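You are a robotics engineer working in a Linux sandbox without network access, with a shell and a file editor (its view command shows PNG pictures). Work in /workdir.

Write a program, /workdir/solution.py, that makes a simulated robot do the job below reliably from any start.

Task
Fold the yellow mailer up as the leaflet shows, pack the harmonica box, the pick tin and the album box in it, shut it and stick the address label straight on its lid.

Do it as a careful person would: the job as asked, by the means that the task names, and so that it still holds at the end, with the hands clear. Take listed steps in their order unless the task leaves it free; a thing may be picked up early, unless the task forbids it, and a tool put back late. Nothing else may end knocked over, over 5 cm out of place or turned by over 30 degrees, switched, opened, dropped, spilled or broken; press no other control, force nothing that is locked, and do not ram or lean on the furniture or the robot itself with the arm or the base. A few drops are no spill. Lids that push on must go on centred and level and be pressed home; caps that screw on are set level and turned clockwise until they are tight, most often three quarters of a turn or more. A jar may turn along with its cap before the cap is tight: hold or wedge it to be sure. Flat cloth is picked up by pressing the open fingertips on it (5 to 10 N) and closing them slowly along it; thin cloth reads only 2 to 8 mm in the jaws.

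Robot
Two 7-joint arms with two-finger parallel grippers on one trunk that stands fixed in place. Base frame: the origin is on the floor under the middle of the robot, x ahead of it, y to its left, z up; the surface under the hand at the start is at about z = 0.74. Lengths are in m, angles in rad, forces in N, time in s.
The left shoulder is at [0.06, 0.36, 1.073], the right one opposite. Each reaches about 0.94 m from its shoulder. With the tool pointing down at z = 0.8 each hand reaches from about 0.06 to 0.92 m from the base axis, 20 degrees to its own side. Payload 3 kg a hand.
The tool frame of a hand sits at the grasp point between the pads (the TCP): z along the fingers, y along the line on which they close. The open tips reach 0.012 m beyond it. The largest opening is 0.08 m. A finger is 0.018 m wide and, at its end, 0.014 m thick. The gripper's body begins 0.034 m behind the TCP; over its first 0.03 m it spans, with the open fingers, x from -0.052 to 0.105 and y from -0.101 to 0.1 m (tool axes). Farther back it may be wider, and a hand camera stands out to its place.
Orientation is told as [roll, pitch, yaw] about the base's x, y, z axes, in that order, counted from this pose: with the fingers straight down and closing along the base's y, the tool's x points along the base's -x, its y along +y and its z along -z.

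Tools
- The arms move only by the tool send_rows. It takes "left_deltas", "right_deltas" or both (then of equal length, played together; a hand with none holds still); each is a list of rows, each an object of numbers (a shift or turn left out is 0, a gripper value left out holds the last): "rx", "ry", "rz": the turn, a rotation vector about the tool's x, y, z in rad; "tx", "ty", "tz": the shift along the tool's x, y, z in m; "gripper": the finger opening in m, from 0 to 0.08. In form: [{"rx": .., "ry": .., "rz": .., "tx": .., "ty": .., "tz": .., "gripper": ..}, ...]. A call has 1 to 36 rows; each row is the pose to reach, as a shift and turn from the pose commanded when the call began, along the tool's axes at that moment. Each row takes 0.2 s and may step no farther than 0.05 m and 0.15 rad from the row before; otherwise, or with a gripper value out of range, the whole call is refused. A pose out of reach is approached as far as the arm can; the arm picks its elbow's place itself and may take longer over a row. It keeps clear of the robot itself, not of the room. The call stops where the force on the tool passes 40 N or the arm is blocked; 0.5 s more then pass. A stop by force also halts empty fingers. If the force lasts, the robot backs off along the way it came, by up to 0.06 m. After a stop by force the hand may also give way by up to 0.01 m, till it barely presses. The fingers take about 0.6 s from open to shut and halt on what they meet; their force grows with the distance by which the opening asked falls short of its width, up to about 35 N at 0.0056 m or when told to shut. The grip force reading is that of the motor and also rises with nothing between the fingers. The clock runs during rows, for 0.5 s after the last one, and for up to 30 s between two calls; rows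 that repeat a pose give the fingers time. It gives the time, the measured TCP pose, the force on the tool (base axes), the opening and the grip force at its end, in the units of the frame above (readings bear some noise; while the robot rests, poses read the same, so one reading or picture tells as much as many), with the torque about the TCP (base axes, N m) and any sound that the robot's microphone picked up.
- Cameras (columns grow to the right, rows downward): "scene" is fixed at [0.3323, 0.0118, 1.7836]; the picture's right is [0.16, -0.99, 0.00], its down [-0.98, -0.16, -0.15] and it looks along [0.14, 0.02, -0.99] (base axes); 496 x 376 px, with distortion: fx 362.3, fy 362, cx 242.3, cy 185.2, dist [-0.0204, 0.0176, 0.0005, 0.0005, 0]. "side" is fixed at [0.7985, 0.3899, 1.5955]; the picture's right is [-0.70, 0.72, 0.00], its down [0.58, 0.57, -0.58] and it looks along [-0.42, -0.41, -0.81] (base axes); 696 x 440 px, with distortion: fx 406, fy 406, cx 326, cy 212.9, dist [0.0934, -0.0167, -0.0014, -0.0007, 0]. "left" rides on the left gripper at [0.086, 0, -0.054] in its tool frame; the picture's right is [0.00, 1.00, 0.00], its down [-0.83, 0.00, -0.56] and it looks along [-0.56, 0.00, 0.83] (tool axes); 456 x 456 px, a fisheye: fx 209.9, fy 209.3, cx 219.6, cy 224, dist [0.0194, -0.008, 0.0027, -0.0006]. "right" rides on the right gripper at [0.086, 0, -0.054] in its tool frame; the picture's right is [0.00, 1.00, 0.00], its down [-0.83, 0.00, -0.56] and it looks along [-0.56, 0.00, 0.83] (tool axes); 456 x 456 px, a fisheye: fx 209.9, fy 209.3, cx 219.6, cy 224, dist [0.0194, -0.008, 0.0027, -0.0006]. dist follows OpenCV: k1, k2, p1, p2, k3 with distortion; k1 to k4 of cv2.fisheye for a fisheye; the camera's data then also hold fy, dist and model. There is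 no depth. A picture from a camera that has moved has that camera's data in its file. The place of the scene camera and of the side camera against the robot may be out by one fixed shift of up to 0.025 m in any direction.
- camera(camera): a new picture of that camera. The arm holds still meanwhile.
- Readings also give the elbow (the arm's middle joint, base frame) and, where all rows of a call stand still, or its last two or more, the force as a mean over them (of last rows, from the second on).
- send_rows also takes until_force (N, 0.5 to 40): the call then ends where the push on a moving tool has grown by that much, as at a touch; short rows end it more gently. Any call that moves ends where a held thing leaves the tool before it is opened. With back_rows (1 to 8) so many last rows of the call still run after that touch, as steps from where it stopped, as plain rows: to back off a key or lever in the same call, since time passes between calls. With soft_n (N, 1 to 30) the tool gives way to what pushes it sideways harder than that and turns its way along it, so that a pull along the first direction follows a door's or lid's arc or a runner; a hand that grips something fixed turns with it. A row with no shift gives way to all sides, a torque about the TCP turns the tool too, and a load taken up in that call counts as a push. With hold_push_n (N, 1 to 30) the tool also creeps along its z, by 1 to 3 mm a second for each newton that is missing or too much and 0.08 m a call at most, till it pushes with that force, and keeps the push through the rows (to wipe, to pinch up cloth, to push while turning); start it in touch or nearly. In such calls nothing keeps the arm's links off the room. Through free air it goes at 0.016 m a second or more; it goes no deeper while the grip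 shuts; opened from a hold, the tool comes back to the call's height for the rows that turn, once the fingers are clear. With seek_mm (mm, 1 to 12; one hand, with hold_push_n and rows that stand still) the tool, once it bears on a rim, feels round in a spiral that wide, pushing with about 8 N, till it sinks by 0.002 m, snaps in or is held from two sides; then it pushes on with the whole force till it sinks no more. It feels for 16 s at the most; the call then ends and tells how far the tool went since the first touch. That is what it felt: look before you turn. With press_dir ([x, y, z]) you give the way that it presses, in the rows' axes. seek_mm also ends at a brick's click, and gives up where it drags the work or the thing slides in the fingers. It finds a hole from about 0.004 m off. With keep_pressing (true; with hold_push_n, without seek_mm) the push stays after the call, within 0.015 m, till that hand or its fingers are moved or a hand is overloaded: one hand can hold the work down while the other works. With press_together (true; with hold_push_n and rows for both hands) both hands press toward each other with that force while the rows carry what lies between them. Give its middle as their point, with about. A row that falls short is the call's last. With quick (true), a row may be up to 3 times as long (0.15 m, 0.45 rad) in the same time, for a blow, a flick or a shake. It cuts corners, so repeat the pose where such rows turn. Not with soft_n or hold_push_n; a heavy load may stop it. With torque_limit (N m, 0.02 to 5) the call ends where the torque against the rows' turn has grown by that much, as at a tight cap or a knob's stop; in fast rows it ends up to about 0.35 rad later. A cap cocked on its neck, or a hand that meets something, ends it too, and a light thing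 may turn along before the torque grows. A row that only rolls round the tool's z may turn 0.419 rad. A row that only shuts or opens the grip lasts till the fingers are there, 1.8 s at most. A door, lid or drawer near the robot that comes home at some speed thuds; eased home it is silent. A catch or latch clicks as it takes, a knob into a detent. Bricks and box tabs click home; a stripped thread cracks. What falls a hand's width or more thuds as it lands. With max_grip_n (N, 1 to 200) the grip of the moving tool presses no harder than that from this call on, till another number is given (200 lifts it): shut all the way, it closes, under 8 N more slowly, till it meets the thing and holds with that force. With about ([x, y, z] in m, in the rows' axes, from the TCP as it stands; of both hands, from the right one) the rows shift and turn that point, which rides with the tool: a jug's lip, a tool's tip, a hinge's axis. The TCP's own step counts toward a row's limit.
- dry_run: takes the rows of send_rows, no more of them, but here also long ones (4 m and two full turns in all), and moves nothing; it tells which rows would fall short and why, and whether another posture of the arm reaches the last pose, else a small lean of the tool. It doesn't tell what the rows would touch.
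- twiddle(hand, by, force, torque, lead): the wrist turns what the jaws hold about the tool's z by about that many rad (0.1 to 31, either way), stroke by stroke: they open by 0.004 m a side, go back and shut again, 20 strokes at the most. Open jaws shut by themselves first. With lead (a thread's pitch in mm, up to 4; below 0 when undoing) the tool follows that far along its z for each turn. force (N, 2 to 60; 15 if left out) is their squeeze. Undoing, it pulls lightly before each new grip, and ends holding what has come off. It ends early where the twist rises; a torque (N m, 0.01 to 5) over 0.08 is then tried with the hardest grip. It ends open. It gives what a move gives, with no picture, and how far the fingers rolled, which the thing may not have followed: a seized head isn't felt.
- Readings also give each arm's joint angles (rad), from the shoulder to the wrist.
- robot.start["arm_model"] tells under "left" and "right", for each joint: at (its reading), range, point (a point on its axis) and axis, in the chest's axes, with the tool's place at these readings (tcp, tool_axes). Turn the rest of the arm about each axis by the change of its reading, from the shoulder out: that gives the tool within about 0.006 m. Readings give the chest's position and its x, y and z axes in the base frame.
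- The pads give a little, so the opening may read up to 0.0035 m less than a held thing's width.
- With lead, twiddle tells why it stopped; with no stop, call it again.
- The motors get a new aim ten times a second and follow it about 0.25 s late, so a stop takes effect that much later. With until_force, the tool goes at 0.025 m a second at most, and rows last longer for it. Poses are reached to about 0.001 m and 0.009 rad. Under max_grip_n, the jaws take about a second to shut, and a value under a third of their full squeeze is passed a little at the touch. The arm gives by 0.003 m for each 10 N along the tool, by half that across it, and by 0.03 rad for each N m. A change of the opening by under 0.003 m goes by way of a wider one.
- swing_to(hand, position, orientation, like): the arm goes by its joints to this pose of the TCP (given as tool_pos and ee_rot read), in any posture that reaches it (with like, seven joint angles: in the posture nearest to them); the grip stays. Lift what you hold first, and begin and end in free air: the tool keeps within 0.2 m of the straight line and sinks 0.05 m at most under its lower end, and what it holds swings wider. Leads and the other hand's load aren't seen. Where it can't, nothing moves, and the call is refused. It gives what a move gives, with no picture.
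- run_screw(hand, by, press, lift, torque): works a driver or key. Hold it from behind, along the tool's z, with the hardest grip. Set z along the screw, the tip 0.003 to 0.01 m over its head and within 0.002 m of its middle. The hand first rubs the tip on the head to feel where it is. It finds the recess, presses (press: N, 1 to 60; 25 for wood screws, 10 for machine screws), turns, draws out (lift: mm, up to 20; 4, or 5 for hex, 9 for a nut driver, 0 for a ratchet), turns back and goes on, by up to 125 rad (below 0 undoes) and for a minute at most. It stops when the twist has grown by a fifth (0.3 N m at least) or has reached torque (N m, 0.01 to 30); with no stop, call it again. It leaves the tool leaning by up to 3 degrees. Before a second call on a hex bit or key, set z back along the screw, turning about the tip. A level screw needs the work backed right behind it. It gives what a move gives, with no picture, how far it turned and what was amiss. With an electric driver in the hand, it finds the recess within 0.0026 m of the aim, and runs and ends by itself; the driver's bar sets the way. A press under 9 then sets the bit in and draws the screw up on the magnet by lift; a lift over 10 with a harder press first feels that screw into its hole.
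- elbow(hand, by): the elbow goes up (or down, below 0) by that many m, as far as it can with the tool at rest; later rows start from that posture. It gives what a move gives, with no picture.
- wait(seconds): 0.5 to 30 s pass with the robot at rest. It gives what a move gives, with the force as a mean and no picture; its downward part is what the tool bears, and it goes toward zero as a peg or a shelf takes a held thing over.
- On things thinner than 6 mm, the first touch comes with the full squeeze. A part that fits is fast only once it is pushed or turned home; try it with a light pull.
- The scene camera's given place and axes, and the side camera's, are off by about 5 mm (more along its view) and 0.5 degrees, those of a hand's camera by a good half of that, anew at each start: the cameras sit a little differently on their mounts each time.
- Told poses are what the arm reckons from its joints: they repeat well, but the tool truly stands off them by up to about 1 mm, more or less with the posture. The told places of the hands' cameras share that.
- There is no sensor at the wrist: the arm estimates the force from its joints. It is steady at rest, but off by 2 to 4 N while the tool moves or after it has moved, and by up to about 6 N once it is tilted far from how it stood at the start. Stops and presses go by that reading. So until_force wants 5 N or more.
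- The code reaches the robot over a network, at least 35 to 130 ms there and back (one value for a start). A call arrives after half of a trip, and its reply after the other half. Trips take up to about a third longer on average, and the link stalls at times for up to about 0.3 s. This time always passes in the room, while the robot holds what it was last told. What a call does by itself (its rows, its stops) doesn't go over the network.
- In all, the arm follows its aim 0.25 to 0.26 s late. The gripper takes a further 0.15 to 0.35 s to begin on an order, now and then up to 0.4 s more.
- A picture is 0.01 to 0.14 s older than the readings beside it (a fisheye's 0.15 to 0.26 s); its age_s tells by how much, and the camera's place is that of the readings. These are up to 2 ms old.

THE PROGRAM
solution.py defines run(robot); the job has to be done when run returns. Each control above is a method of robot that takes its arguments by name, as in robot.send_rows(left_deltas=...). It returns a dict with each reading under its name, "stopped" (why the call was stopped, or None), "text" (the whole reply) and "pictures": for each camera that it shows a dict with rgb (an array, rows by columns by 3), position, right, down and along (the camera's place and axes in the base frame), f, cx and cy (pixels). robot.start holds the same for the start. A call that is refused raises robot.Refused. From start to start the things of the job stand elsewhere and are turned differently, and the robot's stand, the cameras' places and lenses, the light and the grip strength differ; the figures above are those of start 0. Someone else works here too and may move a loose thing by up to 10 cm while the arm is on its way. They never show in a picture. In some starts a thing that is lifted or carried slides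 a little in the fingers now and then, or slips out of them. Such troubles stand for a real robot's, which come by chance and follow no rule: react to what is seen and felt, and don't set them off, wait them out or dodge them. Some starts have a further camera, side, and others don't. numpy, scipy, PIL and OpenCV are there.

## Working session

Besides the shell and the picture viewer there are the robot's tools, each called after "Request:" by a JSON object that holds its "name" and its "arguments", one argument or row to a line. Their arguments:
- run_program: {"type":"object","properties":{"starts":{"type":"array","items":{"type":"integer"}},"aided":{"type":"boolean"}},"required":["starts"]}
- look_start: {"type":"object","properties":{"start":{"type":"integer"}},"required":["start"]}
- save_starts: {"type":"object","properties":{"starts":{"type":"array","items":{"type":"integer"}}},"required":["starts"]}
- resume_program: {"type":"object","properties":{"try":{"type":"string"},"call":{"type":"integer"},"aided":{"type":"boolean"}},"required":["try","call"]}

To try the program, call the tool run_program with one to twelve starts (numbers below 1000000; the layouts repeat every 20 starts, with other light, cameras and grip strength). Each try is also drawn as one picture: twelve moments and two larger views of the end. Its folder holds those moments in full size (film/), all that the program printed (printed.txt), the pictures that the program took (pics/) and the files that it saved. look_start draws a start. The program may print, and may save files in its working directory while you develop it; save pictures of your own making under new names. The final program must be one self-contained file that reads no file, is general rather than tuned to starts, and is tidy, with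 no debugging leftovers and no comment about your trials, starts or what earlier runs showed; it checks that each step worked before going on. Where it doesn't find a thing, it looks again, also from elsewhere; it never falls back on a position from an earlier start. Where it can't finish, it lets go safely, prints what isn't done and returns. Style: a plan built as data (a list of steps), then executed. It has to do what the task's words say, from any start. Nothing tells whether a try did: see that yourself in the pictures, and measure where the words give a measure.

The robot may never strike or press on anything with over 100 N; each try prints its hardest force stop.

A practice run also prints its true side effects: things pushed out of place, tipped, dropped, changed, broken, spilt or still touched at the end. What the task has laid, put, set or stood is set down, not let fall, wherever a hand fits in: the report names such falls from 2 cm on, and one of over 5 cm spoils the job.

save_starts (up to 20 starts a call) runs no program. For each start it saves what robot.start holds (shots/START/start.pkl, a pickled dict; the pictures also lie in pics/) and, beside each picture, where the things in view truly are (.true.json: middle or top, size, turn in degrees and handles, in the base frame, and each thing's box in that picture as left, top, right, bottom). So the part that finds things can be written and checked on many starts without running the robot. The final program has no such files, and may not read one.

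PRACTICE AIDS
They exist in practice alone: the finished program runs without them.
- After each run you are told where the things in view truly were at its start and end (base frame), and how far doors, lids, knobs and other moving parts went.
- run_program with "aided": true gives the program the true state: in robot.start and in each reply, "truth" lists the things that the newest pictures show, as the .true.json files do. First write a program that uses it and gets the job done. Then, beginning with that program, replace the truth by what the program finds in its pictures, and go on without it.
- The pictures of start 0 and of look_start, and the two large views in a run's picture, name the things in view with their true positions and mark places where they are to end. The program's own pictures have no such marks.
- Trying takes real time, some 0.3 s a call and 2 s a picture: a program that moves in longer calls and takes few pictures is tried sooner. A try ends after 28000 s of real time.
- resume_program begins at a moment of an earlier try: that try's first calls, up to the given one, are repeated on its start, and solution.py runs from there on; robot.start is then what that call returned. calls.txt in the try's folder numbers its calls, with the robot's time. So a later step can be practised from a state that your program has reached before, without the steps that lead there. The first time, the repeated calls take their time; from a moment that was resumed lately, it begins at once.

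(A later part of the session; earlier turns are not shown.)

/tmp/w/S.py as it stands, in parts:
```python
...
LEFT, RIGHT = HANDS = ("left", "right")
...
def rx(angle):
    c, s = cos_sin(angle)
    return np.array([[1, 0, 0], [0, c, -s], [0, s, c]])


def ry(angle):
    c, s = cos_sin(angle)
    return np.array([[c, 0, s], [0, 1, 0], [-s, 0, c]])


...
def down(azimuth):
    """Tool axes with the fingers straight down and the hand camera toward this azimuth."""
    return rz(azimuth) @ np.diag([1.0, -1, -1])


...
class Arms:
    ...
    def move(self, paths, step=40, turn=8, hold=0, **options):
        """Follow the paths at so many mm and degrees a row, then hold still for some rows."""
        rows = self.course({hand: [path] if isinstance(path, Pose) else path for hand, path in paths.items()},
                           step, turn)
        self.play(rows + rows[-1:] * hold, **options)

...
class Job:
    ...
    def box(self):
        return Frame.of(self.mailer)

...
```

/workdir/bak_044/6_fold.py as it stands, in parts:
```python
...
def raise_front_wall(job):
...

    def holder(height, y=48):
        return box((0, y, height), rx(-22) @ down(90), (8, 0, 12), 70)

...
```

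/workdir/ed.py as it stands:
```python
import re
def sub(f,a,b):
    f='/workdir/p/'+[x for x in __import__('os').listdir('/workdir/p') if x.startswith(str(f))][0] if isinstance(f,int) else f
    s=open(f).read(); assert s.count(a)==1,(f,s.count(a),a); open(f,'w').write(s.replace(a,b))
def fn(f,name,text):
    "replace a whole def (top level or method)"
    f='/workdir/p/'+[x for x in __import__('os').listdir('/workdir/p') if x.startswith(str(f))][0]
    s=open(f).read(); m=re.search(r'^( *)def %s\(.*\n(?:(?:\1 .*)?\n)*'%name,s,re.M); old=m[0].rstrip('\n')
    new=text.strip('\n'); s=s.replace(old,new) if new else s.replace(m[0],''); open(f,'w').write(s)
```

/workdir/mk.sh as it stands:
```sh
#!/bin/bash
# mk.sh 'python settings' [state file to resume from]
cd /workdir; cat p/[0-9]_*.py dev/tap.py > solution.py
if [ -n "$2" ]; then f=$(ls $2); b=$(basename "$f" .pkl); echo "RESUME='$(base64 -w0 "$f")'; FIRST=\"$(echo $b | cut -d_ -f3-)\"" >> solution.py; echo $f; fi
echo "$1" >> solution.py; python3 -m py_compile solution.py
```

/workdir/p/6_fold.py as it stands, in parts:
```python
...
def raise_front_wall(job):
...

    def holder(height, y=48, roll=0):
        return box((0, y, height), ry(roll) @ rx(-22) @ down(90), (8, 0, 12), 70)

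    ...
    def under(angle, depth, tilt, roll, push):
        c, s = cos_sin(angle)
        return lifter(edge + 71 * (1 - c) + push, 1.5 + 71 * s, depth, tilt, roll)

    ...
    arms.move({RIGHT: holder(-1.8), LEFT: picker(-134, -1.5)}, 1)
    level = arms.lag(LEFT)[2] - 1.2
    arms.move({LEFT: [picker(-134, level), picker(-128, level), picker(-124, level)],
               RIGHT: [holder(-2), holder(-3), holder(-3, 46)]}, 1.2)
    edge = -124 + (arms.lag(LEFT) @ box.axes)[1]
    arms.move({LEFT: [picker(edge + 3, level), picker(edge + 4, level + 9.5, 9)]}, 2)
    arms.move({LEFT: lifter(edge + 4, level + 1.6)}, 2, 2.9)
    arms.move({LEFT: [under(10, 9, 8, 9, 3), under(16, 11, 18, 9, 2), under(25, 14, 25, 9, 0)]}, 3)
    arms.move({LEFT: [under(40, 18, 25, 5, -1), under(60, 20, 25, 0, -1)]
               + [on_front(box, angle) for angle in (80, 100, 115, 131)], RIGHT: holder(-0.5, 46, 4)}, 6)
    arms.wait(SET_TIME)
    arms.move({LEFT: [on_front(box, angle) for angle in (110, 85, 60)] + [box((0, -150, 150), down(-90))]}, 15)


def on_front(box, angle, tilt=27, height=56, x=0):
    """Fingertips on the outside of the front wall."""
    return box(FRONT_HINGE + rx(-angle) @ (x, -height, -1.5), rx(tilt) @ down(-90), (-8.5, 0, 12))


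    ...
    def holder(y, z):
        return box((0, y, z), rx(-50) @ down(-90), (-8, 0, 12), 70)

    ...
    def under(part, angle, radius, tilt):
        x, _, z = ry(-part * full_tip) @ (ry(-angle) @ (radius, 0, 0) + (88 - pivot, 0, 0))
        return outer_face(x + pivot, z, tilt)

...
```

Request:
{"name": "run_program", "arguments": {
  "starts": [400,407,510,501],
  "aided": true
}}

```text
start 400: the program ran to its end; ended at 700 s after 268 calls; force stops 0; side effects: none; picture: runs/046_start400/film.png
truly, at the start (base frame, m): yellow mailer middle [0.486, 0.079, 0.742], turned 138.0 degrees; harmonica box middle [0.305, -0.247, 0.75], turned 3.0 degrees; yellow mailer inside top [0.483, 0.076, 0.743], turned 138.0 degrees; pick tin middle [0.629, -0.18, 0.748], turned 91.0 degrees; album box middle [0.439, -0.325, 0.748], turned 93.0 degrees; address label middle [0.527, 0.345, 0.815], turned -90.0 degrees; label feeder middle [0.566, 0.345, 0.777], turned -90.0 degrees; yellow mailer front wall middle [0.548, 0.147, 0.742], turned to -0.0 degrees (shut 90.0, open 0.0); yellow mailer left front ear middle [0.628, 0.072, 0.742], turned to -0.0 degrees (shut 90.0, open 0.0); yellow mailer right front ear middle [0.465, 0.22, 0.742], turned to -0.0 degrees (shut 90.0, open 0.0); yellow mailer left lid wing middle [0.44, -0.125, 0.742], turned to -0.0 degrees (shut 90.0, open 0.0); yellow mailer left back ear middle [0.507, -0.062, 0.742], turned to -0.0 degrees (shut 90.0, open 0.0); yellow mailer left outer wall middle [0.578, -0.004, 0.742], turned to 0.0 degrees (shut 90.0, open 0.0); yellow mailer right outer wall middle [0.394, 0.162, 0.742], turned to 0.0 degrees (shut 90.0, open 0.0); leaflet middle [0.874, 0.02, 0.873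], turned -90.0 degrees; yellow mailer left wall top middle [0.607, -0.03, 0.742], turned to -0.0 degrees (shut 90.0, open 0.0)
truly, at the end (base frame, m): yellow mailer middle [0.459, -0.026, 0.742], turned -179.0 degrees; harmonica box middle [0.67, -0.34, 0.75], turned 0.0 degrees; yellow mailer inside top [0.459, -0.03, 0.743], turned -179.0 degrees; pick tin middle [0.387, 0.299, 0.748], turned 60.0 degrees; album box middle [0.292, 0.276, 0.748], turned 45.0 degrees; address label middle [0.527, 0.345, 0.815], turned -90.0 degrees; yellow mailer tuck flap middle [0.461, -0.123, 0.95], turned to 0.0 degrees (shut 90.0, open 0.0); yellow mailer right lid wing middle [0.357, -0.108, 0.865], turned to 0.1 degrees (shut 90.0, open 0.0); yellow mailer lid middle [0.46, -0.107, 0.865], turned to 0.6 degrees (shut 90.0, open 0.0); yellow mailer left lid wing middle [0.564, -0.106, 0.865], turned to 0.1 degrees (shut 90.0, open 0.0); yellow mailer right front ear middle [0.351, 0.039, 0.776], turned to -27.0 degrees (shut 90.0, open 0.0); yellow mailer front wall middle [0.459, 0.029, 0.777], turned to 91.7 degrees (shut 90.0, open 0.0); yellow mailer back wall middle [0.46, -0.09, 0.776], turned to 78.5 degrees (shut 90.0, open 0.0); yellow mailer right back ear middle [0.35, -0.091, 0.775], turned to -0.4 degrees (shut 90.0, open 0.0); yellow mailer left front ear middle [0.566, 0.042, 0.776], turned to -27.0 degrees (shut 90.0, open 0.0); yellow mailer left back ear middle [0.57, -0.088, 0.775], turned to -0.4 degrees (shut 90.0, open 0.0)
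truly, parts that move: yellow mailer front wall turns from 90 (shut) to 0 (open) degrees: -0 at the start, -0 to 155.5 on the way, 91.7 at the end; yellow mailer left front ear turns from 90 (shut) to 0 (open) degrees: -0 at the start, -54.8 to -0 on the way, -27 at the end; yellow mailer right front ear turns from 90 (shut) to 0 (open) degrees: -0 at the start, -54.8 to -0 on the way, -27 at the end; yellow mailer left lid wing turns from 90 (shut) to 0 (open) degrees: -0 at the start, -0 to 0.1 on the way, 0.1 at the end; yellow mailer left back ear turns from 90 (shut) to 0 (open) degrees: -0 at the start, -10.1 to 0.1 on the way, -0.4 at the end; yellow mailer left outer wall turns from 90 (shut) to 0 (open) degrees: 0 at the start, 0 to 0.8 on the way, 0.4 at the end; yellow mailer right outer wall turns from 90 (shut) to 0 (open) degrees: 0 at the start, -2.2 to 0.9 on the way, -0 at the end; yellow mailer left wall top turns from 90 (shut) to 0 (open) degrees: -0 at the start, -0 to -0 on the way, -0 at the end

start 407: the program ran to its end; ended at 703 s after 281 calls; force stops 2, the hardest at 40 N; side effects: none; picture: runs/046_start407/film.png
truly, at the start (base frame, m): yellow mailer middle [0.49, -0.028, 0.742], turned -89.0 degrees; harmonica box middle [0.5, -0.288, 0.752], turned -164.0 degrees; yellow mailer inside top [0.494, -0.028, 0.743], turned -89.0 degrees; pick tin middle [0.346, -0.234, 0.748], turned 135.0 degrees; album box middle [0.612, -0.252, 0.748], turned 78.0 degrees; address label middle [0.595, 0.294, 0.815], turned -113.0 degrees; yellow mailer left inner wall middle [0.487, 0.173, 0.742], turned to -0.0 degrees (shut 90.0, open 0.0); yellow mailer left wall top middle [0.488, 0.134, 0.742], turned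 to -0.0 degrees (shut 90.0, open 0.0); yellow mailer left outer wall middle [0.488, 0.096, 0.742], turned to -0.0 degrees (shut 90.0, open 0.0); yellow mailer left back ear middle [0.579, 0.083, 0.741], turned to 0.0 degrees (shut 90.0, open 0.0); yellow mailer left front ear middle [0.398, 0.08, 0.742], turned to -0.0 degrees (shut 90.0, open 0.0); label feeder middle [0.631, 0.279, 0.777], turned -113.0 degrees; yellow mailer right inner wall middle [0.493, -0.229, 0.741], turned to -0.0 degrees (shut 90.0, open 0.0); yellow mailer right wall top middle [0.492, -0.191, 0.742], turned to -0.0 degrees (shut 90.0, open 0.0); yellow mailer left lid wing middle [0.671, 0.078, 0.741], turned to 0.0 degrees (shut 90.0, open 0.0); yellow mailer back wall middle [0.582, -0.027, 0.741], turned to 0.0 degrees (shut 90.0, open 0.0)
truly, at the end (base frame, m): yellow mailer middle [0.477, -0.083, 0.742], turned -176.0 degrees; harmonica box middle [0.34, 0.143, 0.75], turned -120.0 degrees; yellow mailer inside top [0.477, -0.087, 0.743], turned -176.0 degrees; pick tin middle [0.337, 0.239, 0.748], turned 135.0 degrees; album box middle [0.405, 0.227, 0.748], turned 45.0 degrees; address label middle [0.595, 0.294, 0.815], turned -113.0 degrees; yellow mailer tuck flap middle [0.484, -0.178, 0.951], turned to -0.0 degrees (shut 90.0, open 0.0); yellow mailer right lid wing middle [0.38, -0.17, 0.865], turned to 1.3 degrees (shut 90.0, open 0.0); yellow mailer lid middle [0.483, -0.162, 0.865], turned to 0.5 degrees (shut 90.0, open 0.0); yellow mailer left lid wing middle [0.586, -0.154, 0.865], turned to 0.1 degrees (shut 90.0, open 0.0); yellow mailer front wall middle [0.473, -0.027, 0.777], turned to 90.6 degrees (shut 90.0, open 0.0); yellow mailer right front ear middle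 [0.364, -0.026, 0.776], turned to -23.1 degrees (shut 90.0, open 0.0); yellow mailer right back ear middle [0.372, -0.155, 0.775], turned to -0.7 degrees (shut 90.0, open 0.0); yellow mailer back wall middle [0.482, -0.146, 0.777], turned to 79.2 degrees (shut 90.0, open 0.0); yellow mailer left front ear middle [0.58, -0.009, 0.776], turned to -23.1 degrees (shut 90.0, open 0.0); yellow mailer left back ear middle [0.592, -0.138, 0.775], turned to -0.7 degrees (shut 90.0, open 0.0)
truly, parts that move: yellow mailer left inner wall turns from 90 (shut) to 0 (open) degrees: -0 at the start, -0 to -0 on the way, 0 at the end; yellow mailer left wall top turns from 90 (shut) to 0 (open) degrees: -0 at the start, -0 to -0 on the way, -0 at the end; yellow mailer left outer wall turns from 90 (shut) to 0 (open) degrees: -0 at the start, -0 to 0.8 on the way, 0.2 at the end; yellow mailer left back ear turns from 90 (shut) to 0 (open) degrees: 0 at the start, -12.4 to 0.1 on the way, -0.7 at the end; yellow mailer left front ear turns from 90 (shut) to 0 (open) degrees: -0 at the start, -48.8 to 0.3 on the way, -23.1 at the end; yellow mailer right inner wall turns from 90 (shut) to 0 (open) degrees: -0 at the start, -0.1 to 1.5 on the way, 0.7 at the end; yellow mailer right wall top turns from 90 (shut) to 0 (open) degrees: -0 at the start, -0.7 to 1.1 on the way, -0.7 at the end; yellow mailer left lid wing turns from 90 (shut) to 0 (open) degrees: 0 at the start, 0 to 0.1 on the way, 0.1 at the end

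start 510: the program ran to its end; ended at 629 s after 249 calls; force stops 2, the hardest at 40 N; side effects: none; picture: runs/046_start510/film.png
truly, at the start (base frame, m): yellow mailer middle [0.495, -0.134, 0.742], turned 50.0 degrees; harmonica box middle [0.56, -0.349, 0.75], turned 170.0 degrees; yellow mailer inside top [0.492, -0.131, 0.743], turned 50.0 degrees; pick tin middle [0.741, -0.255, 0.748], turned 37.0 degrees; album box middle [0.708, -0.463, 0.748], turned -13.0 degrees; address label middle [0.674, 0.128, 0.815], turned -82.0 degrees; yellow mailer right inner wall middle [0.624, 0.021, 0.742], turned to -0.0 degrees (shut 90.0, open 0.0); yellow mailer right wall top middle [0.6, -0.009, 0.742], turned to -0.0 degrees (shut 90.0, open 0.0); yellow mailer right outer wall middle [0.575, -0.039, 0.742], turned to -0.0 degrees (shut 90.0, open 0.0); label feeder middle [0.712, 0.134, 0.777], turned -82.0 degrees; yellow mailer right back ear middle [0.496, 0.009, 0.742], turned to -0.0 degrees (shut 90.0, open 0.0); yellow mailer right front ear middle [0.635, -0.107, 0.742], turned to -0.0 degrees (shut 90.0, open 0.0); yellow mailer left front ear middle [0.494, -0.277, 0.742], turned to 0.0 degrees (shut 90.0, open 0.0); yellow mailer left inner wall middle [0.367, -0.288, 0.742], turned to -0.0 degrees (shut 90.0, open 0.0); yellow mailer left wall top middle [0.391, -0.259, 0.742], turned to -0.0 degrees (shut 90.0, open 0.0); yellow mailer right lid wing middle [0.422, 0.062, 0.742], turned to -0.0 degrees (shut 90.0, open 0.0)
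truly, at the end (base frame, m): yellow mailer middle [0.535, -0.148, 0.742], turned -178.0 degrees; harmonica box middle [0.48, -0.485, 0.75], turned 178.0 degrees; yellow mailer inside top [0.535, -0.152, 0.743], turned -178.0 degrees; pick tin middle [0.379, -0.47, 0.748], turned 90.0 degrees; album box middle [0.708, -0.463, 0.748], turned -13.0 degrees; address label middle [0.674, 0.128, 0.815], turned -82.0 degrees; yellow mailer tuck flap middle [0.538, -0.244, 0.95], turned to -0.0 degrees (shut 90.0, open 0.0); yellow mailer right lid wing middle [0.434, -0.231, 0.865], turned to 0.1 degrees (shut 90.0, open 0.0); yellow mailer lid middle [0.538, -0.228, 0.865], turned to 0.7 degrees (shut 90.0, open 0.0); yellow mailer left lid wing middle [0.641, -0.224, 0.865], turned to 0.1 degrees (shut 90.0, open 0.0); yellow mailer front wall middle [0.533, -0.091, 0.777], turned to 90.3 degrees (shut 90.0, open 0.0); yellow mailer right front ear middle [0.425, -0.085, 0.776], turned to -21.6 degrees (shut 90.0, open 0.0); yellow mailer back wall middle [0.537, -0.211, 0.777], turned to 78.8 degrees (shut 90.0, open 0.0); yellow mailer right back ear middle [0.427, -0.214, 0.775], turned to -0.6 degrees (shut 90.0, open 0.0); yellow mailer left front ear middle [0.641, -0.078, 0.776], turned to -21.6 degrees (shut 90.0, open 0.0); yellow mailer left back ear middle [0.647, -0.207, 0.775], turned to -0.6 degrees (shut 90.0, open 0.0)
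truly, parts that move: yellow mailer right inner wall turns from 90 (shut) to 0 (open) degrees: -0 at the start, -0 to 1.2 on the way, 0.7 at the end; yellow mailer right wall top turns from 90 (shut) to 0 (open) degrees: -0 at the start, -0.7 to 0.8 on the way, -0.7 at the end; yellow mailer right outer wall turns from 90 (shut) to 0 (open) degrees: -0 at the start, -2.2 to 1.2 on the way, -0 at the end; yellow mailer right back ear turns from 90 (shut) to 0 (open) degrees: -0 at the start, -10.7 to 0.1 on the way, -0.6 at the end; yellow mailer right front ear turns from 90 (shut) to 0 (open) degrees: -0 at the start, -46.2 to -0 on the way, -21.6 at the end; yellow mailer left front ear turns from 90 (shut) to 0 (open) degrees: 0 at the start, -46.2 to 0.4 on the way, -21.6 at the end; yellow mailer left inner wall turns from 90 (shut) to 0 (open) degrees: -0 at the start, -0 to -0 on the way, 0 at the end; yellow mailer left wall top turns from 90 (shut) to 0 (open) degrees: -0 at the start, -0 to -0 on the way, -0 at the end

start 501: the program ran to its end; ended at 670 s after 271 calls; force stops 4, the hardest at 40 N; side effects: none; picture: runs/046_start501/film.png
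truly, at the start (base frame, m): yellow mailer middle [0.459, 0.008, 0.742], turned -38.0 degrees; harmonica box middle [0.386, -0.168, 0.75], turned -25.0 degrees; yellow mailer inside top [0.461, 0.012, 0.743], turned -38.0 degrees; pick tin middle [0.546, -0.204, 0.748], turned -79.0 degrees; album box middle [0.712, -0.227, 0.748], turned 42.0 degrees; address label middle [0.636, 0.343, 0.815], turned -70.0 degrees; yellow mailer tuck flap middle [0.625, 0.22, 0.741], turned to 0.0 degrees (shut 90.0, open 0.0); yellow mailer lid middle [0.571, 0.152, 0.742], turned to -0.0 degrees (shut 90.0, open 0.0); label feeder middle [0.672, 0.357, 0.777], turned -70.0 degrees; yellow mailer right lid wing middle [0.652, 0.088, 0.742], turned to -0.0 degrees (shut 90.0, open 0.0); yellow mailer left lid wing middle [0.49, 0.215, 0.742], turned to -0.0 degrees (shut 90.0, open 0.0); yellow mailer back wall middle [0.516, 0.081, 0.742], turned to -0.0 degrees (shut 90.0, open 0.0); yellow mailer right back ear middle [0.601, 0.011, 0.742], turned to -0.0 degrees (shut 90.0, open 0.0); yellow mailer left back ear middle [0.428, 0.148, 0.742], turned to -0.0 degrees (shut 90.0, open 0.0); leaflet middle [0.937, 0.073, 0.873], turned -83.0 degrees; yellow mailer right outer wall middle [0.556, -0.068, 0.742], turned to 0.0 degrees (shut 90.0, open 0.0)
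truly, at the end (base frame, m): yellow mailer middle [0.482, 0.0, 0.742], turned -175.0 degrees; harmonica box middle [0.39, 0.244, 0.75], turned 0.0 degrees; yellow mailer inside top [0.482, -0.004, 0.743], turned -175.0 degrees; pick tin middle [0.463, 0.296, 0.748], turned 15.0 degrees; album box middle [0.36, 0.311, 0.748], turned 45.0 degrees; address label middle [0.636, 0.343, 0.815], turned -70.0 degrees; yellow mailer tuck flap middle [0.49, -0.092, 0.951], turned to 0.0 degrees (shut 90.0, open 0.0); yellow mailer right lid wing middle [0.385, -0.086, 0.865], turned to 0.7 degrees (shut 90.0, open 0.0); yellow mailer lid middle [0.488, -0.078, 0.866], turned to 0.4 degrees (shut 90.0, open 0.0); yellow mailer left lid wing middle [0.591, -0.069, 0.865], turned to 0.1 degrees (shut 90.0, open 0.0); yellow mailer front wall middle [0.477, 0.056, 0.777], turned to 91.8 degrees (shut 90.0, open 0.0); yellow mailer right front ear middle [0.369, 0.058, 0.776], turned to -27.6 degrees (shut 90.0, open 0.0); yellow mailer right back ear middle [0.377, -0.072, 0.775], turned to -0.7 degrees (shut 90.0, open 0.0); yellow mailer back wall middle [0.487, -0.062, 0.777], turned to 79.8 degrees (shut 90.0, open 0.0); yellow mailer left front ear middle [0.583, 0.076, 0.776], turned to -27.6 degrees (shut 90.0, open 0.0); yellow mailer left back ear middle [0.597, -0.053, 0.775], turned to -0.7 degrees (shut 90.0, open 0.0)
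truly, parts that move: yellow mailer tuck flap turns from 90 (shut) to 0 (open) degrees: 0 at the start, 0 to 0 on the way, 0 at the end; yellow mailer lid turns from 90 (shut) to 0 (open) degrees: -0 at the start, -1.8 to 0.7 on the way, 0.4 at the end; yellow mailer right lid wing turns from 90 (shut) to 0 (open) degrees: -0 at the start, -11.7 to 0.7 on the way, 0.7 at the end; yellow mailer left lid wing turns from 90 (shut) to 0 (open) degrees: -0 at the start, -0 to 0.1 on the way, 0.1 at the end; yellow mailer back wall turns from 90 (shut) to 0 (open) degrees: -0 at the start, -0 to 142.2 on the way, 79.8 at the end; yellow mailer right back ear turns from 90 (shut) to 0 (open) degrees: -0 at the start, -12.4 to 0.2 on the way, -0.7 at the end; yellow mailer left back ear turns from 90 (shut) to 0 (open) degrees: -0 at the start, -12.4 to 0.1 on the way, -0.7 at the end; yellow mailer right outer wall turns from 90 (shut) to 0 (open) degrees: 0 at the start, -2.6 to 1 on the way, -0 at the end
```

```bash
cd /workdir && for d in runs/046_*; do awk '{n[$1]++; s[$1]+=$2} END{for(k in n) printf "%s %d/%d  ",k,s[k],n[k]; print ""}' $d/res.txt; sed -n '/bring the/,$p' $d/log.txt | grep -v -E " f:|<lambda>" | cut -c1-150; done; grep -h " 1 " runs/046_*/res.txt | sed 's/stopped in//; s/: the.* g/ g/' | sort | paste - - - 
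```

```text
A 0/12  F 0/12  
== 92 bring the mailer to where its walls can  t=188
  look 104 x=461 y=-23 yaw=179 | sup 0.97 
== 104 raise the front wall t=217
  look 120 y=-26 front=74 | sup 0.98 
  look 222 x=457 y=-23 | sup 0.97 
== 222 crease the back wall t=561
  !! 231 crease the back wall: injected
  look 240 y=-36 front=39 back=31 | sup 0.97 y+8
== 240 raise the back wall t=608
  look 254 y=-23 yaw=-178 back=80 lbe=-10 | sup 0.96 lbe+8
== 254 square the front wall t=652
  look 268 y=-26 front=92 lfe=-27 lbe=0 rfe=-27 | sup 0.94 
A 1/12  F 0/12  
== 91 bring the mailer to where its walls can  t=171
  look 103 x=476 y=-72 yaw=-179 | sup 0.97 
== 103 raise the front wall t=203
    110 raise_front_wall:995 F 2 1 stopped in row 5 (right hand): the force on the tool passed its limit at 40 N (the readings are from after the  
  !! 110 raise the front wall: stopped in row 5 (right hand): the force on the tool passed its limit at 40 N (the readings are from after the stop); t
  look 118 x=479 y=-79 | sup 0.97 
== 118 raise the front wall t=234
  look 134 y=-83 front=72 | sup 0.96 
  look 235 y=-79 yaw=180 | sup 0.96 
== 235 crease the back wall t=566
  !! 244 crease the back wall: injected
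  look 253 y=-92 front=38 back=30 | sup 0.97 y+9
== 253 raise the back wall t=611
  look 267 y=-79 yaw=-174 back=80 lbe=-12 | sup 0.96 lbe+11
== 267 square the front wall t=656
  look 281 y=-83 front=91 lfe=-23 lbe=-1 rfe=-23 | sup 0.94 
A 2/12  F 1/12  
== 87 bring the mailer to where its walls can  t=159
  look 99 x=437 y=-23 yaw=-132 | sup 0.97 
== 99 bring the mailer to where its walls can  t=191
  look 110 x=475 y=-4 yaw=-180 | sup 0.97 
== 110 raise the front wall t=214
  look 126 yaw=180 front=74 | sup 0.98 
  look 225 x=481 y=3 | sup 0.97 
== 225 crease the back wall t=533
  !! 234 crease the back wall: injected
  look 243 y=-11 front=38 back=31 | sup 0.96 y+9
== 243 raise the back wall t=580
  look 257 y=2 yaw=-174 back=80 lbe=-12 | sup 0.95 lbe+10
== 257 square the front wall t=623
  look 271 front=92 lfe=-28 lbe=-1 rfe=-28 | sup 0.96 x-2
A 0/12  F 2/12  
== 64 bring the mailer to where its walls can  t=111
  look 76 x=568 y=-168 yaw=131 | sup 0.98 
== 76 bring the mailer to where its walls can  t=143
  look 87 x=529 y=-148 yaw=180 | sup 0.97 
== 87 raise the front wall t=167
  look 103 front=74 | sup 0.98 
  look 203 x=534 y=-145 | sup 0.98 
== 203 crease the back wall t=491
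  !! 212 crease the back wall: injected
  look 221 y=-158 front=40 back=30 | sup 0.97 y+8
== 221 raise the back wall t=535
  look 235 y=-143 yaw=-177 back=80 lbe=-11 | sup 0.97 lbe+8
== 235 square the front wall t=578
  look 249 y=-148 front=90 lfe=-22 lbe=-1 rfe=-22 | sup 0.96 
A 1  row 13 (right hand) g 39.6 69.9	A 1  row 13 (right hand) g 39.7 70.6	A 1  row 13 (right hand) g 39.7 70.6
F 1  row 14 (right hand) g 39.7 70.4	F 1  row 14 (right hand) g 39.9 69.9	F 1  row 14 (right hand) g 39.9 69.9
```

```bash
cd /workdir && cat > /tmp/e.py <<'E'
from ed import *
sub(6,'''    def holder(height, y=48, roll=0):
        return box((0, y, height), ry(roll) @ rx(-22) @ down(90), (8, 0, 12), 70)''','''    def holder(height, y=48):
        return box((0, y, height), rx(-22) @ down(90), (8, 0, 12), 70)''')
sub(6,'''    arms.move({LEFT: [under(40, 18, 25, 5, -1), under(60, 20, 25, 0, -1)]
               + [on_front(box, angle) for angle in (80, 100, 115, 131)], RIGHT: holder(-0.5, 46, 4)}, 6)''',
'''    arms.move({LEFT: [under(40, 18, 25, 5, -1), under(60, 20, 25, 0, -1)]
               + [on_front(box, angle) for angle in (80, 100, 115, 131)],
               RIGHT: [holder(-3, 46), holder(-2.5, 49)]}, 6)''')
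E
PYTHONPATH=/workdir python3 /tmp/e.py; ./mk.sh 'USE_TRUTH=False'
```

```text
(no output)
```

Request:
{"name": "run_program", "arguments": {
  "starts": [700,701,702,703,705,708,714,717,716,712,707,709],
  "aided": true
}}

```text
start 700: the program ran to its end; ended at 1084 s after 472 calls; force stops 8, the hardest at 43 N; side effects: none; picture: runs/047_start700/film.png
truly, at the start (base frame, m): yellow mailer middle [0.486, 0.079, 0.742], turned 138.0 degrees; harmonica box middle [0.305, -0.247, 0.75], turned 3.0 degrees; yellow mailer inside top [0.483, 0.076, 0.743], turned 138.0 degrees; pick tin middle [0.629, -0.18, 0.748], turned 91.0 degrees; album box middle [0.439, -0.325, 0.748], turned 93.0 degrees; address label middle [0.527, 0.345, 0.815], turned -90.0 degrees; yellow mailer front wall middle [0.548, 0.147, 0.742], turned to -0.0 degrees (shut 90.0, open 0.0); yellow mailer right front ear middle [0.465, 0.22, 0.742], turned to -0.0 degrees (shut 90.0, open 0.0); yellow mailer right outer wall middle [0.394, 0.162, 0.742], turned to 0.0 degrees (shut 90.0, open 0.0); yellow mailer right wall top middle [0.365, 0.188, 0.742], turned to -0.0 degrees (shut 90.0, open 0.0); yellow mailer left front ear middle [0.628, 0.072, 0.742], turned to -0.0 degrees (shut 90.0, open 0.0); label feeder middle [0.566, 0.345, 0.777], turned -90.0 degrees; yellow mailer back wall middle [0.424, 0.011, 0.742], turned to -0.0 degrees (shut 90.0, open 0.0); yellow mailer left outer wall middle [0.578, -0.004, 0.742], turned to 0.0 degrees (shut 90.0, open 0.0); yellow mailer right back ear middle [0.344, 0.086, 0.742], turned to -0.0 degrees (shut 90.0, open 0.0); yellow mailer right inner wall middle [0.337, 0.214, 0.742], turned to -0.0 degrees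 (shut 90.0, open 0.0)
truly, at the end (base frame, m): yellow mailer middle [0.46, -0.124, 0.741], turned -89.0 degrees; harmonica box middle [0.671, -0.341, 0.75], turned 0.0 degrees; yellow mailer inside top [0.464, -0.124, 0.743], turned -89.0 degrees; pick tin middle [0.457, 0.364, 0.748], turned 60.0 degrees; album box middle [0.293, 0.277, 0.748], turned 45.0 degrees; address label middle [0.536, 0.341, 0.815], turned -93.0 degrees; yellow mailer left lid wing middle [0.546, -0.049, 0.867], turned to 97.3 degrees (shut 90.0, open 0.0); yellow mailer right lid wing middle [0.549, -0.196, 0.867], turned to 97.2 degrees (shut 90.0, open 0.0); yellow mailer right wall top middle [0.461, -0.209, 0.813], turned to 89.1 degrees (shut 90.0, open 0.0); yellow mailer left wall top middle [0.458, -0.039, 0.813], turned to 87.5 degrees (shut 90.0, open 0.0); yellow mailer tuck flap middle [0.607, -0.122, 0.912], turned to 52.2 degrees (shut 90.0, open 0.0); yellow mailer right outer wall middle [0.461, -0.213, 0.777], turned to 89.6 degrees (shut 90.0, open 0.0); yellow mailer left outer wall middle [0.458, -0.036, 0.777], turned to 89.6 degrees (shut 90.0, open 0.0); yellow mailer right inner wall middle [0.461, -0.206, 0.778], turned to 90.3 degrees (shut 90.0, open 0.0); yellow mailer left inner wall middle [0.458, -0.043, 0.778], turned to 92.0 degrees (shut 90.0, open 0.0); yellow mailer right front ear middle [0.431, -0.21, 0.775], turned to 89.5 degrees (shut 90.0, open 0.0)
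truly, parts that move: yellow mailer front wall turns from 90 (shut) to 0 (open) degrees: -0 at the start, -0 to 156.5 on the way, 90.9 at the end; yellow mailer right front ear turns from 90 (shut) to 0 (open) degrees: -0 at the start, -57.8 to 158.8 on the way, 89.5 at the end; yellow mailer right outer wall turns from 90 (shut) to 0 (open) degrees: 0 at the start, -1 to 90.4 on the way, 89.6 at the end; yellow mailer right wall top turns from 90 (shut) to 0 (open) degrees: -0 at the start, -0.8 to 89.7 on the way, 89.1 at the end; yellow mailer left front ear turns from 90 (shut) to 0 (open) degrees: -0 at the start, -57.8 to 159.6 on the way, 89.5 at the end; yellow mailer back wall turns from 90 (shut) to 0 (open) degrees: -0 at the start, -0 to 140.2 on the way, 86.4 at the end; yellow mailer left outer wall turns from 90 (shut) to 0 (open) degrees: 0 at the start, 0 to 90.4 on the way, 89.6 at the end; yellow mailer right back ear turns from 90 (shut) to 0 (open) degrees: -0 at the start, -8.2 to 142.4 on the way, 89.5 at the end
Could not pack the pick tin: 8 tries to pack the pick tin failed

start 701: the program ran to its end; ended at 1266 s after 525 calls; force stops 0; side effects: none; picture: runs/047_start701/film.png
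truly, at the start (base frame, m): yellow mailer middle [0.459, 0.009, 0.742], turned -38.0 degrees; harmonica box middle [0.386, -0.168, 0.75], turned -25.0 degrees; yellow mailer inside top [0.461, 0.012, 0.743], turned -38.0 degrees; pick tin middle [0.546, -0.204, 0.748], turned -79.0 degrees; album box middle [0.712, -0.227, 0.748], turned 42.0 degrees; address label middle [0.636, 0.344, 0.815], turned -70.0 degrees; label feeder middle [0.672, 0.357, 0.777], turned -70.0 degrees; yellow mailer tuck flap middle [0.625, 0.22, 0.741], turned to 0.0 degrees (shut 90.0, open 0.0); yellow mailer lid middle [0.571, 0.152, 0.742], turned to -0.0 degrees (shut 90.0, open 0.0); yellow mailer left lid wing middle [0.49, 0.216, 0.742], turned to -0.0 degrees (shut 90.0, open 0.0); yellow mailer right front ear middle [0.489, -0.131, 0.742], turned to -0.0 degrees (shut 90.0, open 0.0); yellow mailer right lid wing middle [0.652, 0.088, 0.742], turned to -0.0 degrees (shut 90.0, open 0.0); yellow mailer right wall top middle [0.586, -0.092, 0.742], turned to -0.0 degrees (shut 90.0, open 0.0); yellow mailer right outer wall middle [0.556, -0.068, 0.742], turned to 0.0 degrees (shut 90.0, open 0.0); yellow mailer right inner wall middle [0.617, -0.116, 0.742], turned to -0.0 degrees (shut 90.0, open 0.0); yellow mailer back wall middle [0.516, 0.081, 0.742], turned to -0.0 degrees (shut 90.0, open 0.0)
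truly, at the end (base frame, m): yellow mailer middle [0.468, -0.039, 0.741], turned -180.0 degrees; harmonica box middle [0.468, -0.043, 0.769], turned -180.0 degrees; yellow mailer inside top [0.468, -0.043, 0.743], turned -180.0 degrees; pick tin middle [0.442, -0.04, 0.751], turned -90.0 degrees; album box middle [0.492, -0.04, 0.751], turned 89.0 degrees; address label middle [0.446, -0.035, 0.812], turned 180.0 degrees; yellow mailer right wall top middle [0.383, -0.039, 0.813], turned to 89.0 degrees (shut 90.0, open 0.0); yellow mailer lid middle [0.468, -0.041, 0.81], turned to 92.7 degrees (shut 90.0, open 0.0); yellow mailer front wall middle [0.468, 0.017, 0.777], turned to 90.2 degrees (shut 90.0, open 0.0); yellow mailer tuck flap middle [0.468, 0.014, 0.776], turned to 86.9 degrees (shut 90.0, open 0.0); yellow mailer right front ear middle [0.383, -0.008, 0.776], turned to 89.5 degrees (shut 90.0, open 0.0); yellow mailer right lid wing middle [0.394, -0.043, 0.784], turned to 96.3 degrees (shut 90.0, open 0.0); yellow mailer left wall top middle [0.553, -0.039, 0.813], turned to 87.5 degrees (shut 90.0, open 0.0); yellow mailer right inner wall middle [0.386, -0.039, 0.778], turned to 90.5 degrees (shut 90.0, open 0.0); yellow mailer right outer wall middle [0.379, -0.039, 0.777], turned to 89.6 degrees (shut 90.0, open 0.0); yellow mailer back wall middle [0.468, -0.096, 0.777], turned to 89.8 degrees (shut 90.0, open 0.0)
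truly, parts that move: yellow mailer tuck flap turns from 90 (shut) to 0 (open) degrees: 0 at the start, -1.7 to 112.3 on the way, 86.9 at the end; yellow mailer lid turns from 90 (shut) to 0 (open) degrees: -0 at the start, -87.7 to 93.4 on the way, 92.7 at the end; yellow mailer left lid wing turns from 90 (shut) to 0 (open) degrees: -0 at the start, -0 to 165.5 on the way, 96 at the end; yellow mailer right front ear turns from 90 (shut) to 0 (open) degrees: -0 at the start, -55.4 to 159.3 on the way, 89.5 at the end; yellow mailer right lid wing turns from 90 (shut) to 0 (open) degrees: -0 at the start, -0 to 165.3 on the way, 96.3 at the end; yellow mailer right wall top turns from 90 (shut) to 0 (open) degrees: -0 at the start, -0.6 to 90.3 on the way, 89 at the end; yellow mailer right outer wall turns from 90 (shut) to 0 (open) degrees: 0 at the start, -1.1 to 90.4 on the way, 89.6 at the end; yellow mailer right inner wall turns from 90 (shut) to 0 (open) degrees: -0 at the start, -0 to 110.4 on the way, 90.5 at the end
The mailer is folded, packed, shut and labelled.

start 702: the program ran to its end; ended at 1188 s after 497 calls; force stops 0; side effects: none; picture: runs/047_start702/film.png
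truly, at the start (base frame, m): yellow mailer middle [0.391, -0.049, 0.742], turned -60.0 degrees; harmonica box middle [0.349, -0.404, 0.75], turned 33.0 degrees; yellow mailer inside top [0.394, -0.047, 0.743], turned -60.0 degrees; pick tin middle [0.615, -0.41, 0.748], turned -127.0 degrees; album box middle [0.47, -0.347, 0.748], turned 33.0 degrees; address label middle [0.541, 0.223, 0.815], turned -87.0 degrees; yellow mailer left back ear middle [0.415, 0.092, 0.742], turned to -0.0 degrees (shut 90.0, open 0.0); yellow mailer right inner wall middle [0.49, -0.223, 0.742], turned to -0.0 degrees (shut 90.0, open 0.0); yellow mailer left outer wall middle [0.329, 0.059, 0.742], turned to 0.0 degrees (shut 90.0, open 0.0); yellow mailer back wall middle [0.471, -0.003, 0.742], turned to -0.0 degrees (shut 90.0, open 0.0); yellow mailer right front ear middle [0.367, -0.189, 0.742], turned to -0.0 degrees (shut 90.0, open 0.0); yellow mailer right wall top middle [0.471, -0.19, 0.742], turned to -0.0 degrees (shut 90.0, open 0.0); yellow mailer left wall top middle [0.31, 0.093, 0.742], turned to -0.0 degrees (shut 90.0, open 0.0); yellow mailer left lid wing middle [0.498, 0.131, 0.742], turned to -0.0 degrees (shut 90.0, open 0.0); yellow mailer right outer wall middle [0.452, -0.156, 0.742], turned to 0.0 degrees (shut 90.0, open 0.0); yellow mailer left inner wall middle [0.291, 0.126, 0.742], turned to -0.0 degrees (shut 90.0, open 0.0)
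truly, at the end (base frame, m): yellow mailer middle [0.472, -0.128, 0.741], turned 180.0 degrees; harmonica box middle [0.471, -0.132, 0.769], turned 0.0 degrees; yellow mailer inside top [0.472, -0.132, 0.743], turned 180.0 degrees; album box middle [0.497, -0.128, 0.751], turned 90.0 degrees; address label middle [0.45, -0.128, 0.812], turned 180.0 degrees; yellow mailer right wall top middle [0.387, -0.128, 0.813], turned to 90.1 degrees (shut 90.0, open 0.0); yellow mailer lid middle [0.472, -0.13, 0.81], turned to 93.0 degrees (shut 90.0, open 0.0); yellow mailer front wall middle [0.472, -0.072, 0.777], turned to 90.2 degrees (shut 90.0, open 0.0); yellow mailer tuck flap middle [0.472, -0.075, 0.776], turned to 86.5 degrees (shut 90.0, open 0.0); yellow mailer right front ear middle [0.387, -0.097, 0.776], turned to 89.5 degrees (shut 90.0, open 0.0); yellow mailer right lid wing middle [0.398, -0.132, 0.784], turned to 97.0 degrees (shut 90.0, open 0.0); yellow mailer left wall top middle [0.557, -0.128, 0.813], turned to 86.7 degrees (shut 90.0, open 0.0); yellow mailer right inner wall middle [0.391, -0.128, 0.778], turned to 89.3 degrees (shut 90.0, open 0.0); yellow mailer right outer wall middle [0.384, -0.128, 0.777], turned to 89.6 degrees (shut 90.0, open 0.0); yellow mailer back wall middle [0.472, -0.185, 0.777], turned to 89.4 degrees (shut 90.0, open 0.0); yellow mailer left front ear middle [0.557, -0.097, 0.776], turned to 89.5 degrees (shut 90.0, open 0.0)
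truly, parts that move: yellow mailer left back ear turns from 90 (shut) to 0 (open) degrees: -0 at the start, -8.8 to 145.8 on the way, 89.5 at the end; yellow mailer right inner wall turns from 90 (shut) to 0 (open) degrees: -0 at the start, -0 to 105 on the way, 89.3 at the end; yellow mailer left outer wall turns from 90 (shut) to 0 (open) degrees: 0 at the start, 0 to 90.4 on the way, 89.6 at the end; yellow mailer back wall turns from 90 (shut) to 0 (open) degrees: -0 at the start, -0 to 140.4 on the way, 89.4 at the end; yellow mailer right front ear turns from 90 (shut) to 0 (open) degrees: -0 at the start, -46.5 to 159.1 on the way, 89.5 at the end; yellow mailer right wall top turns from 90 (shut) to 0 (open) degrees: -0 at the start, -0.6 to 90.4 on the way, 90.1 at the end; yellow mailer left wall top turns from 90 (shut) to 0 (open) degrees: -0 at the start, -0 to 88.3 on the way, 86.7 at the end; yellow mailer left lid wing turns from 90 (shut) to 0 (open) degrees: -0 at the start, -0 to 165.4 on the way, 96.3 at the end
The mailer is folded, packed, shut and labelled.

start 703: the program ran to its end; ended at 1276 s after 531 calls; force stops 0; side effects: none; picture: runs/047_start703/film.png
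truly, at the start (base frame, m): yellow mailer middle [0.516, -0.026, 0.742], turned -126.0 degrees; harmonica box middle [0.535, -0.255, 0.75], turned -48.0 degrees; yellow mailer inside top [0.519, -0.028, 0.743], turned -126.0 degrees; pick tin middle [0.701, -0.116, 0.751], turned -154.0 degrees; album box middle [0.653, -0.228, 0.751], turned 143.0 degrees; address label middle [0.692, 0.309, 0.815], turned -102.0 degrees; yellow mailer right lid wing middle [0.604, -0.216, 0.741], turned to 0.0 degrees (shut 90.0, open 0.0); yellow mailer left front ear middle [0.506, 0.116, 0.741], turned to -0.0 degrees (shut 90.0, open 0.0); yellow mailer left outer wall middle [0.588, 0.075, 0.742], turned to -0.0 degrees (shut 90.0, open 0.0); yellow mailer left wall top middle [0.611, 0.106, 0.741], turned to -0.0 degrees (shut 90.0, open 0.0); yellow mailer front wall middle [0.441, 0.027, 0.741], turned to 0.0 degrees (shut 90.0, open 0.0); yellow mailer left inner wall middle [0.633, 0.137, 0.741], turned to -0.0 degrees (shut 90.0, open 0.0); yellow mailer right back ear middle [0.525, -0.168, 0.741], turned to 0.0 degrees (shut 90.0, open 0.0); yellow mailer tuck flap middle [0.735, -0.183, 0.741], turned to 0.0 degrees (shut 90.0, open 0.0); yellow mailer lid middle [0.664, -0.132, 0.741], turned to -0.0 degrees (shut 90.0, open 0.0); yellow mailer left back ear middle [0.654, 0.011, 0.741], turned to 0.0 degrees (shut 90.0, open 0.0)
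truly, at the end (base frame, m): yellow mailer middle [0.474, -0.037, 0.741], turned -180.0 degrees; harmonica box middle [0.474, -0.04, 0.769], turned -179.0 degrees; yellow mailer inside top [0.474, -0.041, 0.743], turned -180.0 degrees; pick tin middle [0.448, -0.037, 0.751], turned -90.0 degrees; album box middle [0.498, -0.037, 0.751], turned 90.0 degrees; address label middle [0.452, -0.034, 0.812], turned -180.0 degrees; yellow mailer right wall top middle [0.389, -0.038, 0.813], turned to 90.2 degrees (shut 90.0, open 0.0); yellow mailer lid middle [0.474, -0.04, 0.81], turned to 93.0 degrees (shut 90.0, open 0.0); yellow mailer front wall middle [0.474, 0.019, 0.777], turned to 90.5 degrees (shut 90.0, open 0.0); yellow mailer tuck flap middle [0.474, 0.016, 0.776], turned to 86.6 degrees (shut 90.0, open 0.0); yellow mailer right front ear middle [0.389, -0.007, 0.775], turned to 89.5 degrees (shut 90.0, open 0.0); yellow mailer right lid wing middle [0.4, -0.042, 0.784], turned to 97.1 degrees (shut 90.0, open 0.0); yellow mailer left wall top middle [0.559, -0.037, 0.813], turned to 87.2 degrees (shut 90.0, open 0.0); yellow mailer right inner wall middle [0.393, -0.038, 0.778], turned to 89.2 degrees (shut 90.0, open 0.0); yellow mailer right outer wall middle [0.386, -0.038, 0.777], turned to 89.6 degrees (shut 90.0, open 0.0); yellow mailer back wall middle [0.475, -0.094, 0.777], turned to 89.5 degrees (shut 90.0, open 0.0)
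truly, parts that move: yellow mailer right lid wing turns from 90 (shut) to 0 (open) degrees: 0 at the start, 0 to 166.4 on the way, 97.1 at the end; yellow mailer left front ear turns from 90 (shut) to 0 (open) degrees: -0 at the start, -56.1 to 159.8 on the way, 89.5 at the end; yellow mailer left outer wall turns from 90 (shut) to 0 (open) degrees: -0 at the start, -0 to 90.4 on the way, 89.6 at the end; yellow mailer left wall top turns from 90 (shut) to 0 (open) degrees: -0 at the start, -0 to 88.8 on the way, 87.2 at the end; yellow mailer front wall turns from 90 (shut) to 0 (open) degrees: 0 at the start, 0 to 155.9 on the way, 90.5 at the end; yellow mailer left inner wall turns from 90 (shut) to 0 (open) degrees: -0 at the start, -0 to 121.5 on the way, 92.1 at the end; yellow mailer right back ear turns from 90 (shut) to 0 (open) degrees: 0 at the start, -6.7 to 142.5 on the way, 89.5 at the end; yellow mailer tuck flap turns from 90 (shut) to 0 (open) degrees: 0 at the start, -1.3 to 113.3 on the way, 86.6 at the end
The mailer is folded, packed, shut and labelled.

start 705: the program ran to its end; ended at 1163 s after 497 calls; force stops 0; side effects: none; picture: runs/047_start705/film.png
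truly, at the start (base frame, m): yellow mailer middle [0.469, -0.06, 0.741], turned -79.0 degrees; harmonica box middle [0.501, -0.264, 0.753], turned -2.0 degrees; yellow mailer inside top [0.473, -0.059, 0.743], turned -79.0 degrees; pick tin middle [0.604, -0.207, 0.748], turned -173.0 degrees; album box middle [0.703, -0.24, 0.748], turned -152.0 degrees; address label middle [0.684, 0.32, 0.815], turned -66.0 degrees; yellow mailer left lid wing middle [0.627, 0.077, 0.741], turned to 0.0 degrees (shut 90.0, open 0.0); yellow mailer left back ear middle [0.536, 0.066, 0.741], turned to 0.0 degrees (shut 90.0, open 0.0); label feeder middle [0.719, 0.336, 0.777], turned -66.0 degrees; yellow mailer left inner wall middle [0.429, 0.137, 0.741], turned to 0.0 degrees (shut 90.0, open 0.0); yellow mailer left wall top middle [0.437, 0.1, 0.741], turned to 0.0 degrees (shut 90.0, open 0.0); yellow mailer left outer wall middle [0.444, 0.062, 0.741], turned to -0.0 degrees (shut 90.0, open 0.0); yellow mailer right inner wall middle [0.508, -0.257, 0.741], turned to 0.0 degrees (shut 90.0, open 0.0); yellow mailer lid middle [0.648, -0.024, 0.741], turned to -0.0 degrees (shut 90.0, open 0.0); yellow mailer right wall top middle [0.501, -0.22, 0.741], turned to 0.0 degrees (shut 90.0, open 0.0); yellow mailer back wall middle [0.559, -0.042, 0.741], turned to -0.0 degrees (shut 90.0, open 0.0)
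truly, at the end (base frame, m): yellow mailer middle [0.47, -0.038, 0.741], turned -179.0 degrees; harmonica box middle [0.47, -0.041, 0.769], turned 1.0 degrees; yellow mailer inside top [0.47, -0.042, 0.743], turned -179.0 degrees; pick tin middle [0.445, -0.04, 0.751], turned 91.0 degrees; album box middle [0.495, -0.038, 0.751], turned 90.0 degrees; address label middle [0.449, -0.037, 0.812], turned -179.0 degrees; yellow mailer right wall top middle [0.385, -0.039, 0.813], turned to 88.6 degrees (shut 90.0, open 0.0); yellow mailer lid middle [0.47, -0.04, 0.81], turned to 93.2 degrees (shut 90.0, open 0.0); yellow mailer front wall middle [0.469, 0.018, 0.777], turned to 90.2 degrees (shut 90.0, open 0.0); yellow mailer tuck flap middle [0.469, 0.015, 0.776], turned to 86.2 degrees (shut 90.0, open 0.0); yellow mailer right front ear middle [0.384, -0.008, 0.776], turned to 89.5 degrees (shut 90.0, open 0.0); yellow mailer left wall top middle [0.555, -0.037, 0.813], turned to 86.9 degrees (shut 90.0, open 0.0); yellow mailer right lid wing middle [0.396, -0.043, 0.784], turned to 96.3 degrees (shut 90.0, open 0.0); yellow mailer right inner wall middle [0.389, -0.039, 0.778], turned to 90.8 degrees (shut 90.0, open 0.0); yellow mailer right outer wall middle [0.381, -0.039, 0.777], turned to 89.6 degrees (shut 90.0, open 0.0); yellow mailer back wall middle [0.471, -0.095, 0.777], turned to 89.2 degrees (shut 90.0, open 0.0)
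truly, parts that move: yellow mailer left lid wing turns from 90 (shut) to 0 (open) degrees: 0 at the start, 0 to 165.8 on the way, 96.2 at the end; yellow mailer left back ear turns from 90 (shut) to 0 (open) degrees: 0 at the start, -7.8 to 145.2 on the way, 89.5 at the end; yellow mailer left inner wall turns from 90 (shut) to 0 (open) degrees: 0 at the start, 0 to 121.4 on the way, 92.4 at the end; yellow mailer left wall top turns from 90 (shut) to 0 (open) degrees: 0 at the start, 0 to 88.5 on the way, 86.9 at the end; yellow mailer left outer wall turns from 90 (shut) to 0 (open) degrees: -0 at the start, -0 to 90.4 on the way, 89.6 at the end; yellow mailer right inner wall turns from 90 (shut) to 0 (open) degrees: 0 at the start, 0 to 109.9 on the way, 90.8 at the end; yellow mailer lid turns from 90 (shut) to 0 (open) degrees: -0 at the start, -88.6 to 93.7 on the way, 93.2 at the end; yellow mailer right wall top turns from 90 (shut) to 0 (open) degrees: 0 at the start, -0.6 to 90.5 on the way, 88.6 at the end
The mailer is folded, packed, shut and labelled.

start 708: the program ran to its end; ended at 1394 s after 601 calls; force stops 1, the hardest at 40 N; side effects: none; picture: runs/047_start708/film.png
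truly, at the start (base frame, m): yellow mailer middle [0.405, 0.011, 0.741], turned -77.0 degrees; harmonica box middle [0.384, -0.247, 0.75], turned 91.0 degrees; yellow mailer inside top [0.409, 0.012, 0.743], turned -77.0 degrees; pick tin middle [0.498, -0.278, 0.748], turned -19.0 degrees; album box middle [0.676, -0.143, 0.748], turned 86.0 degrees; address label middle [0.644, 0.381, 0.815], turned -63.0 degrees; yellow mailer left lid wing middle [0.559, 0.153, 0.741], turned to 0.0 degrees (shut 90.0, open 0.0); yellow mailer lid middle [0.583, 0.053, 0.741], turned to -0.0 degrees (shut 90.0, open 0.0); yellow mailer left back ear middle [0.469, 0.139, 0.741], turned to 0.0 degrees (shut 90.0, open 0.0); yellow mailer tuck flap middle [0.668, 0.072, 0.741], turned to -0.0 degrees (shut 90.0, open 0.0); yellow mailer back wall middle [0.495, 0.032, 0.741], turned to -0.0 degrees (shut 90.0, open 0.0); yellow mailer right lid wing middle [0.606, -0.048, 0.741], turned to 0.0 degrees (shut 90.0, open 0.0); yellow mailer left outer wall middle [0.377, 0.132, 0.741], turned to -0.0 degrees (shut 90.0, open 0.0); yellow mailer left wall top middle [0.369, 0.17, 0.741], turned to 0.0 degrees (shut 90.0, open 0.0); yellow mailer right inner wall middle [0.451, -0.185, 0.741], turned to 0.0 degrees (shut 90.0, open 0.0); yellow mailer left inner wall middle [0.36, 0.207, 0.741], turned to 0.0 degrees (shut 90.0, open 0.0)
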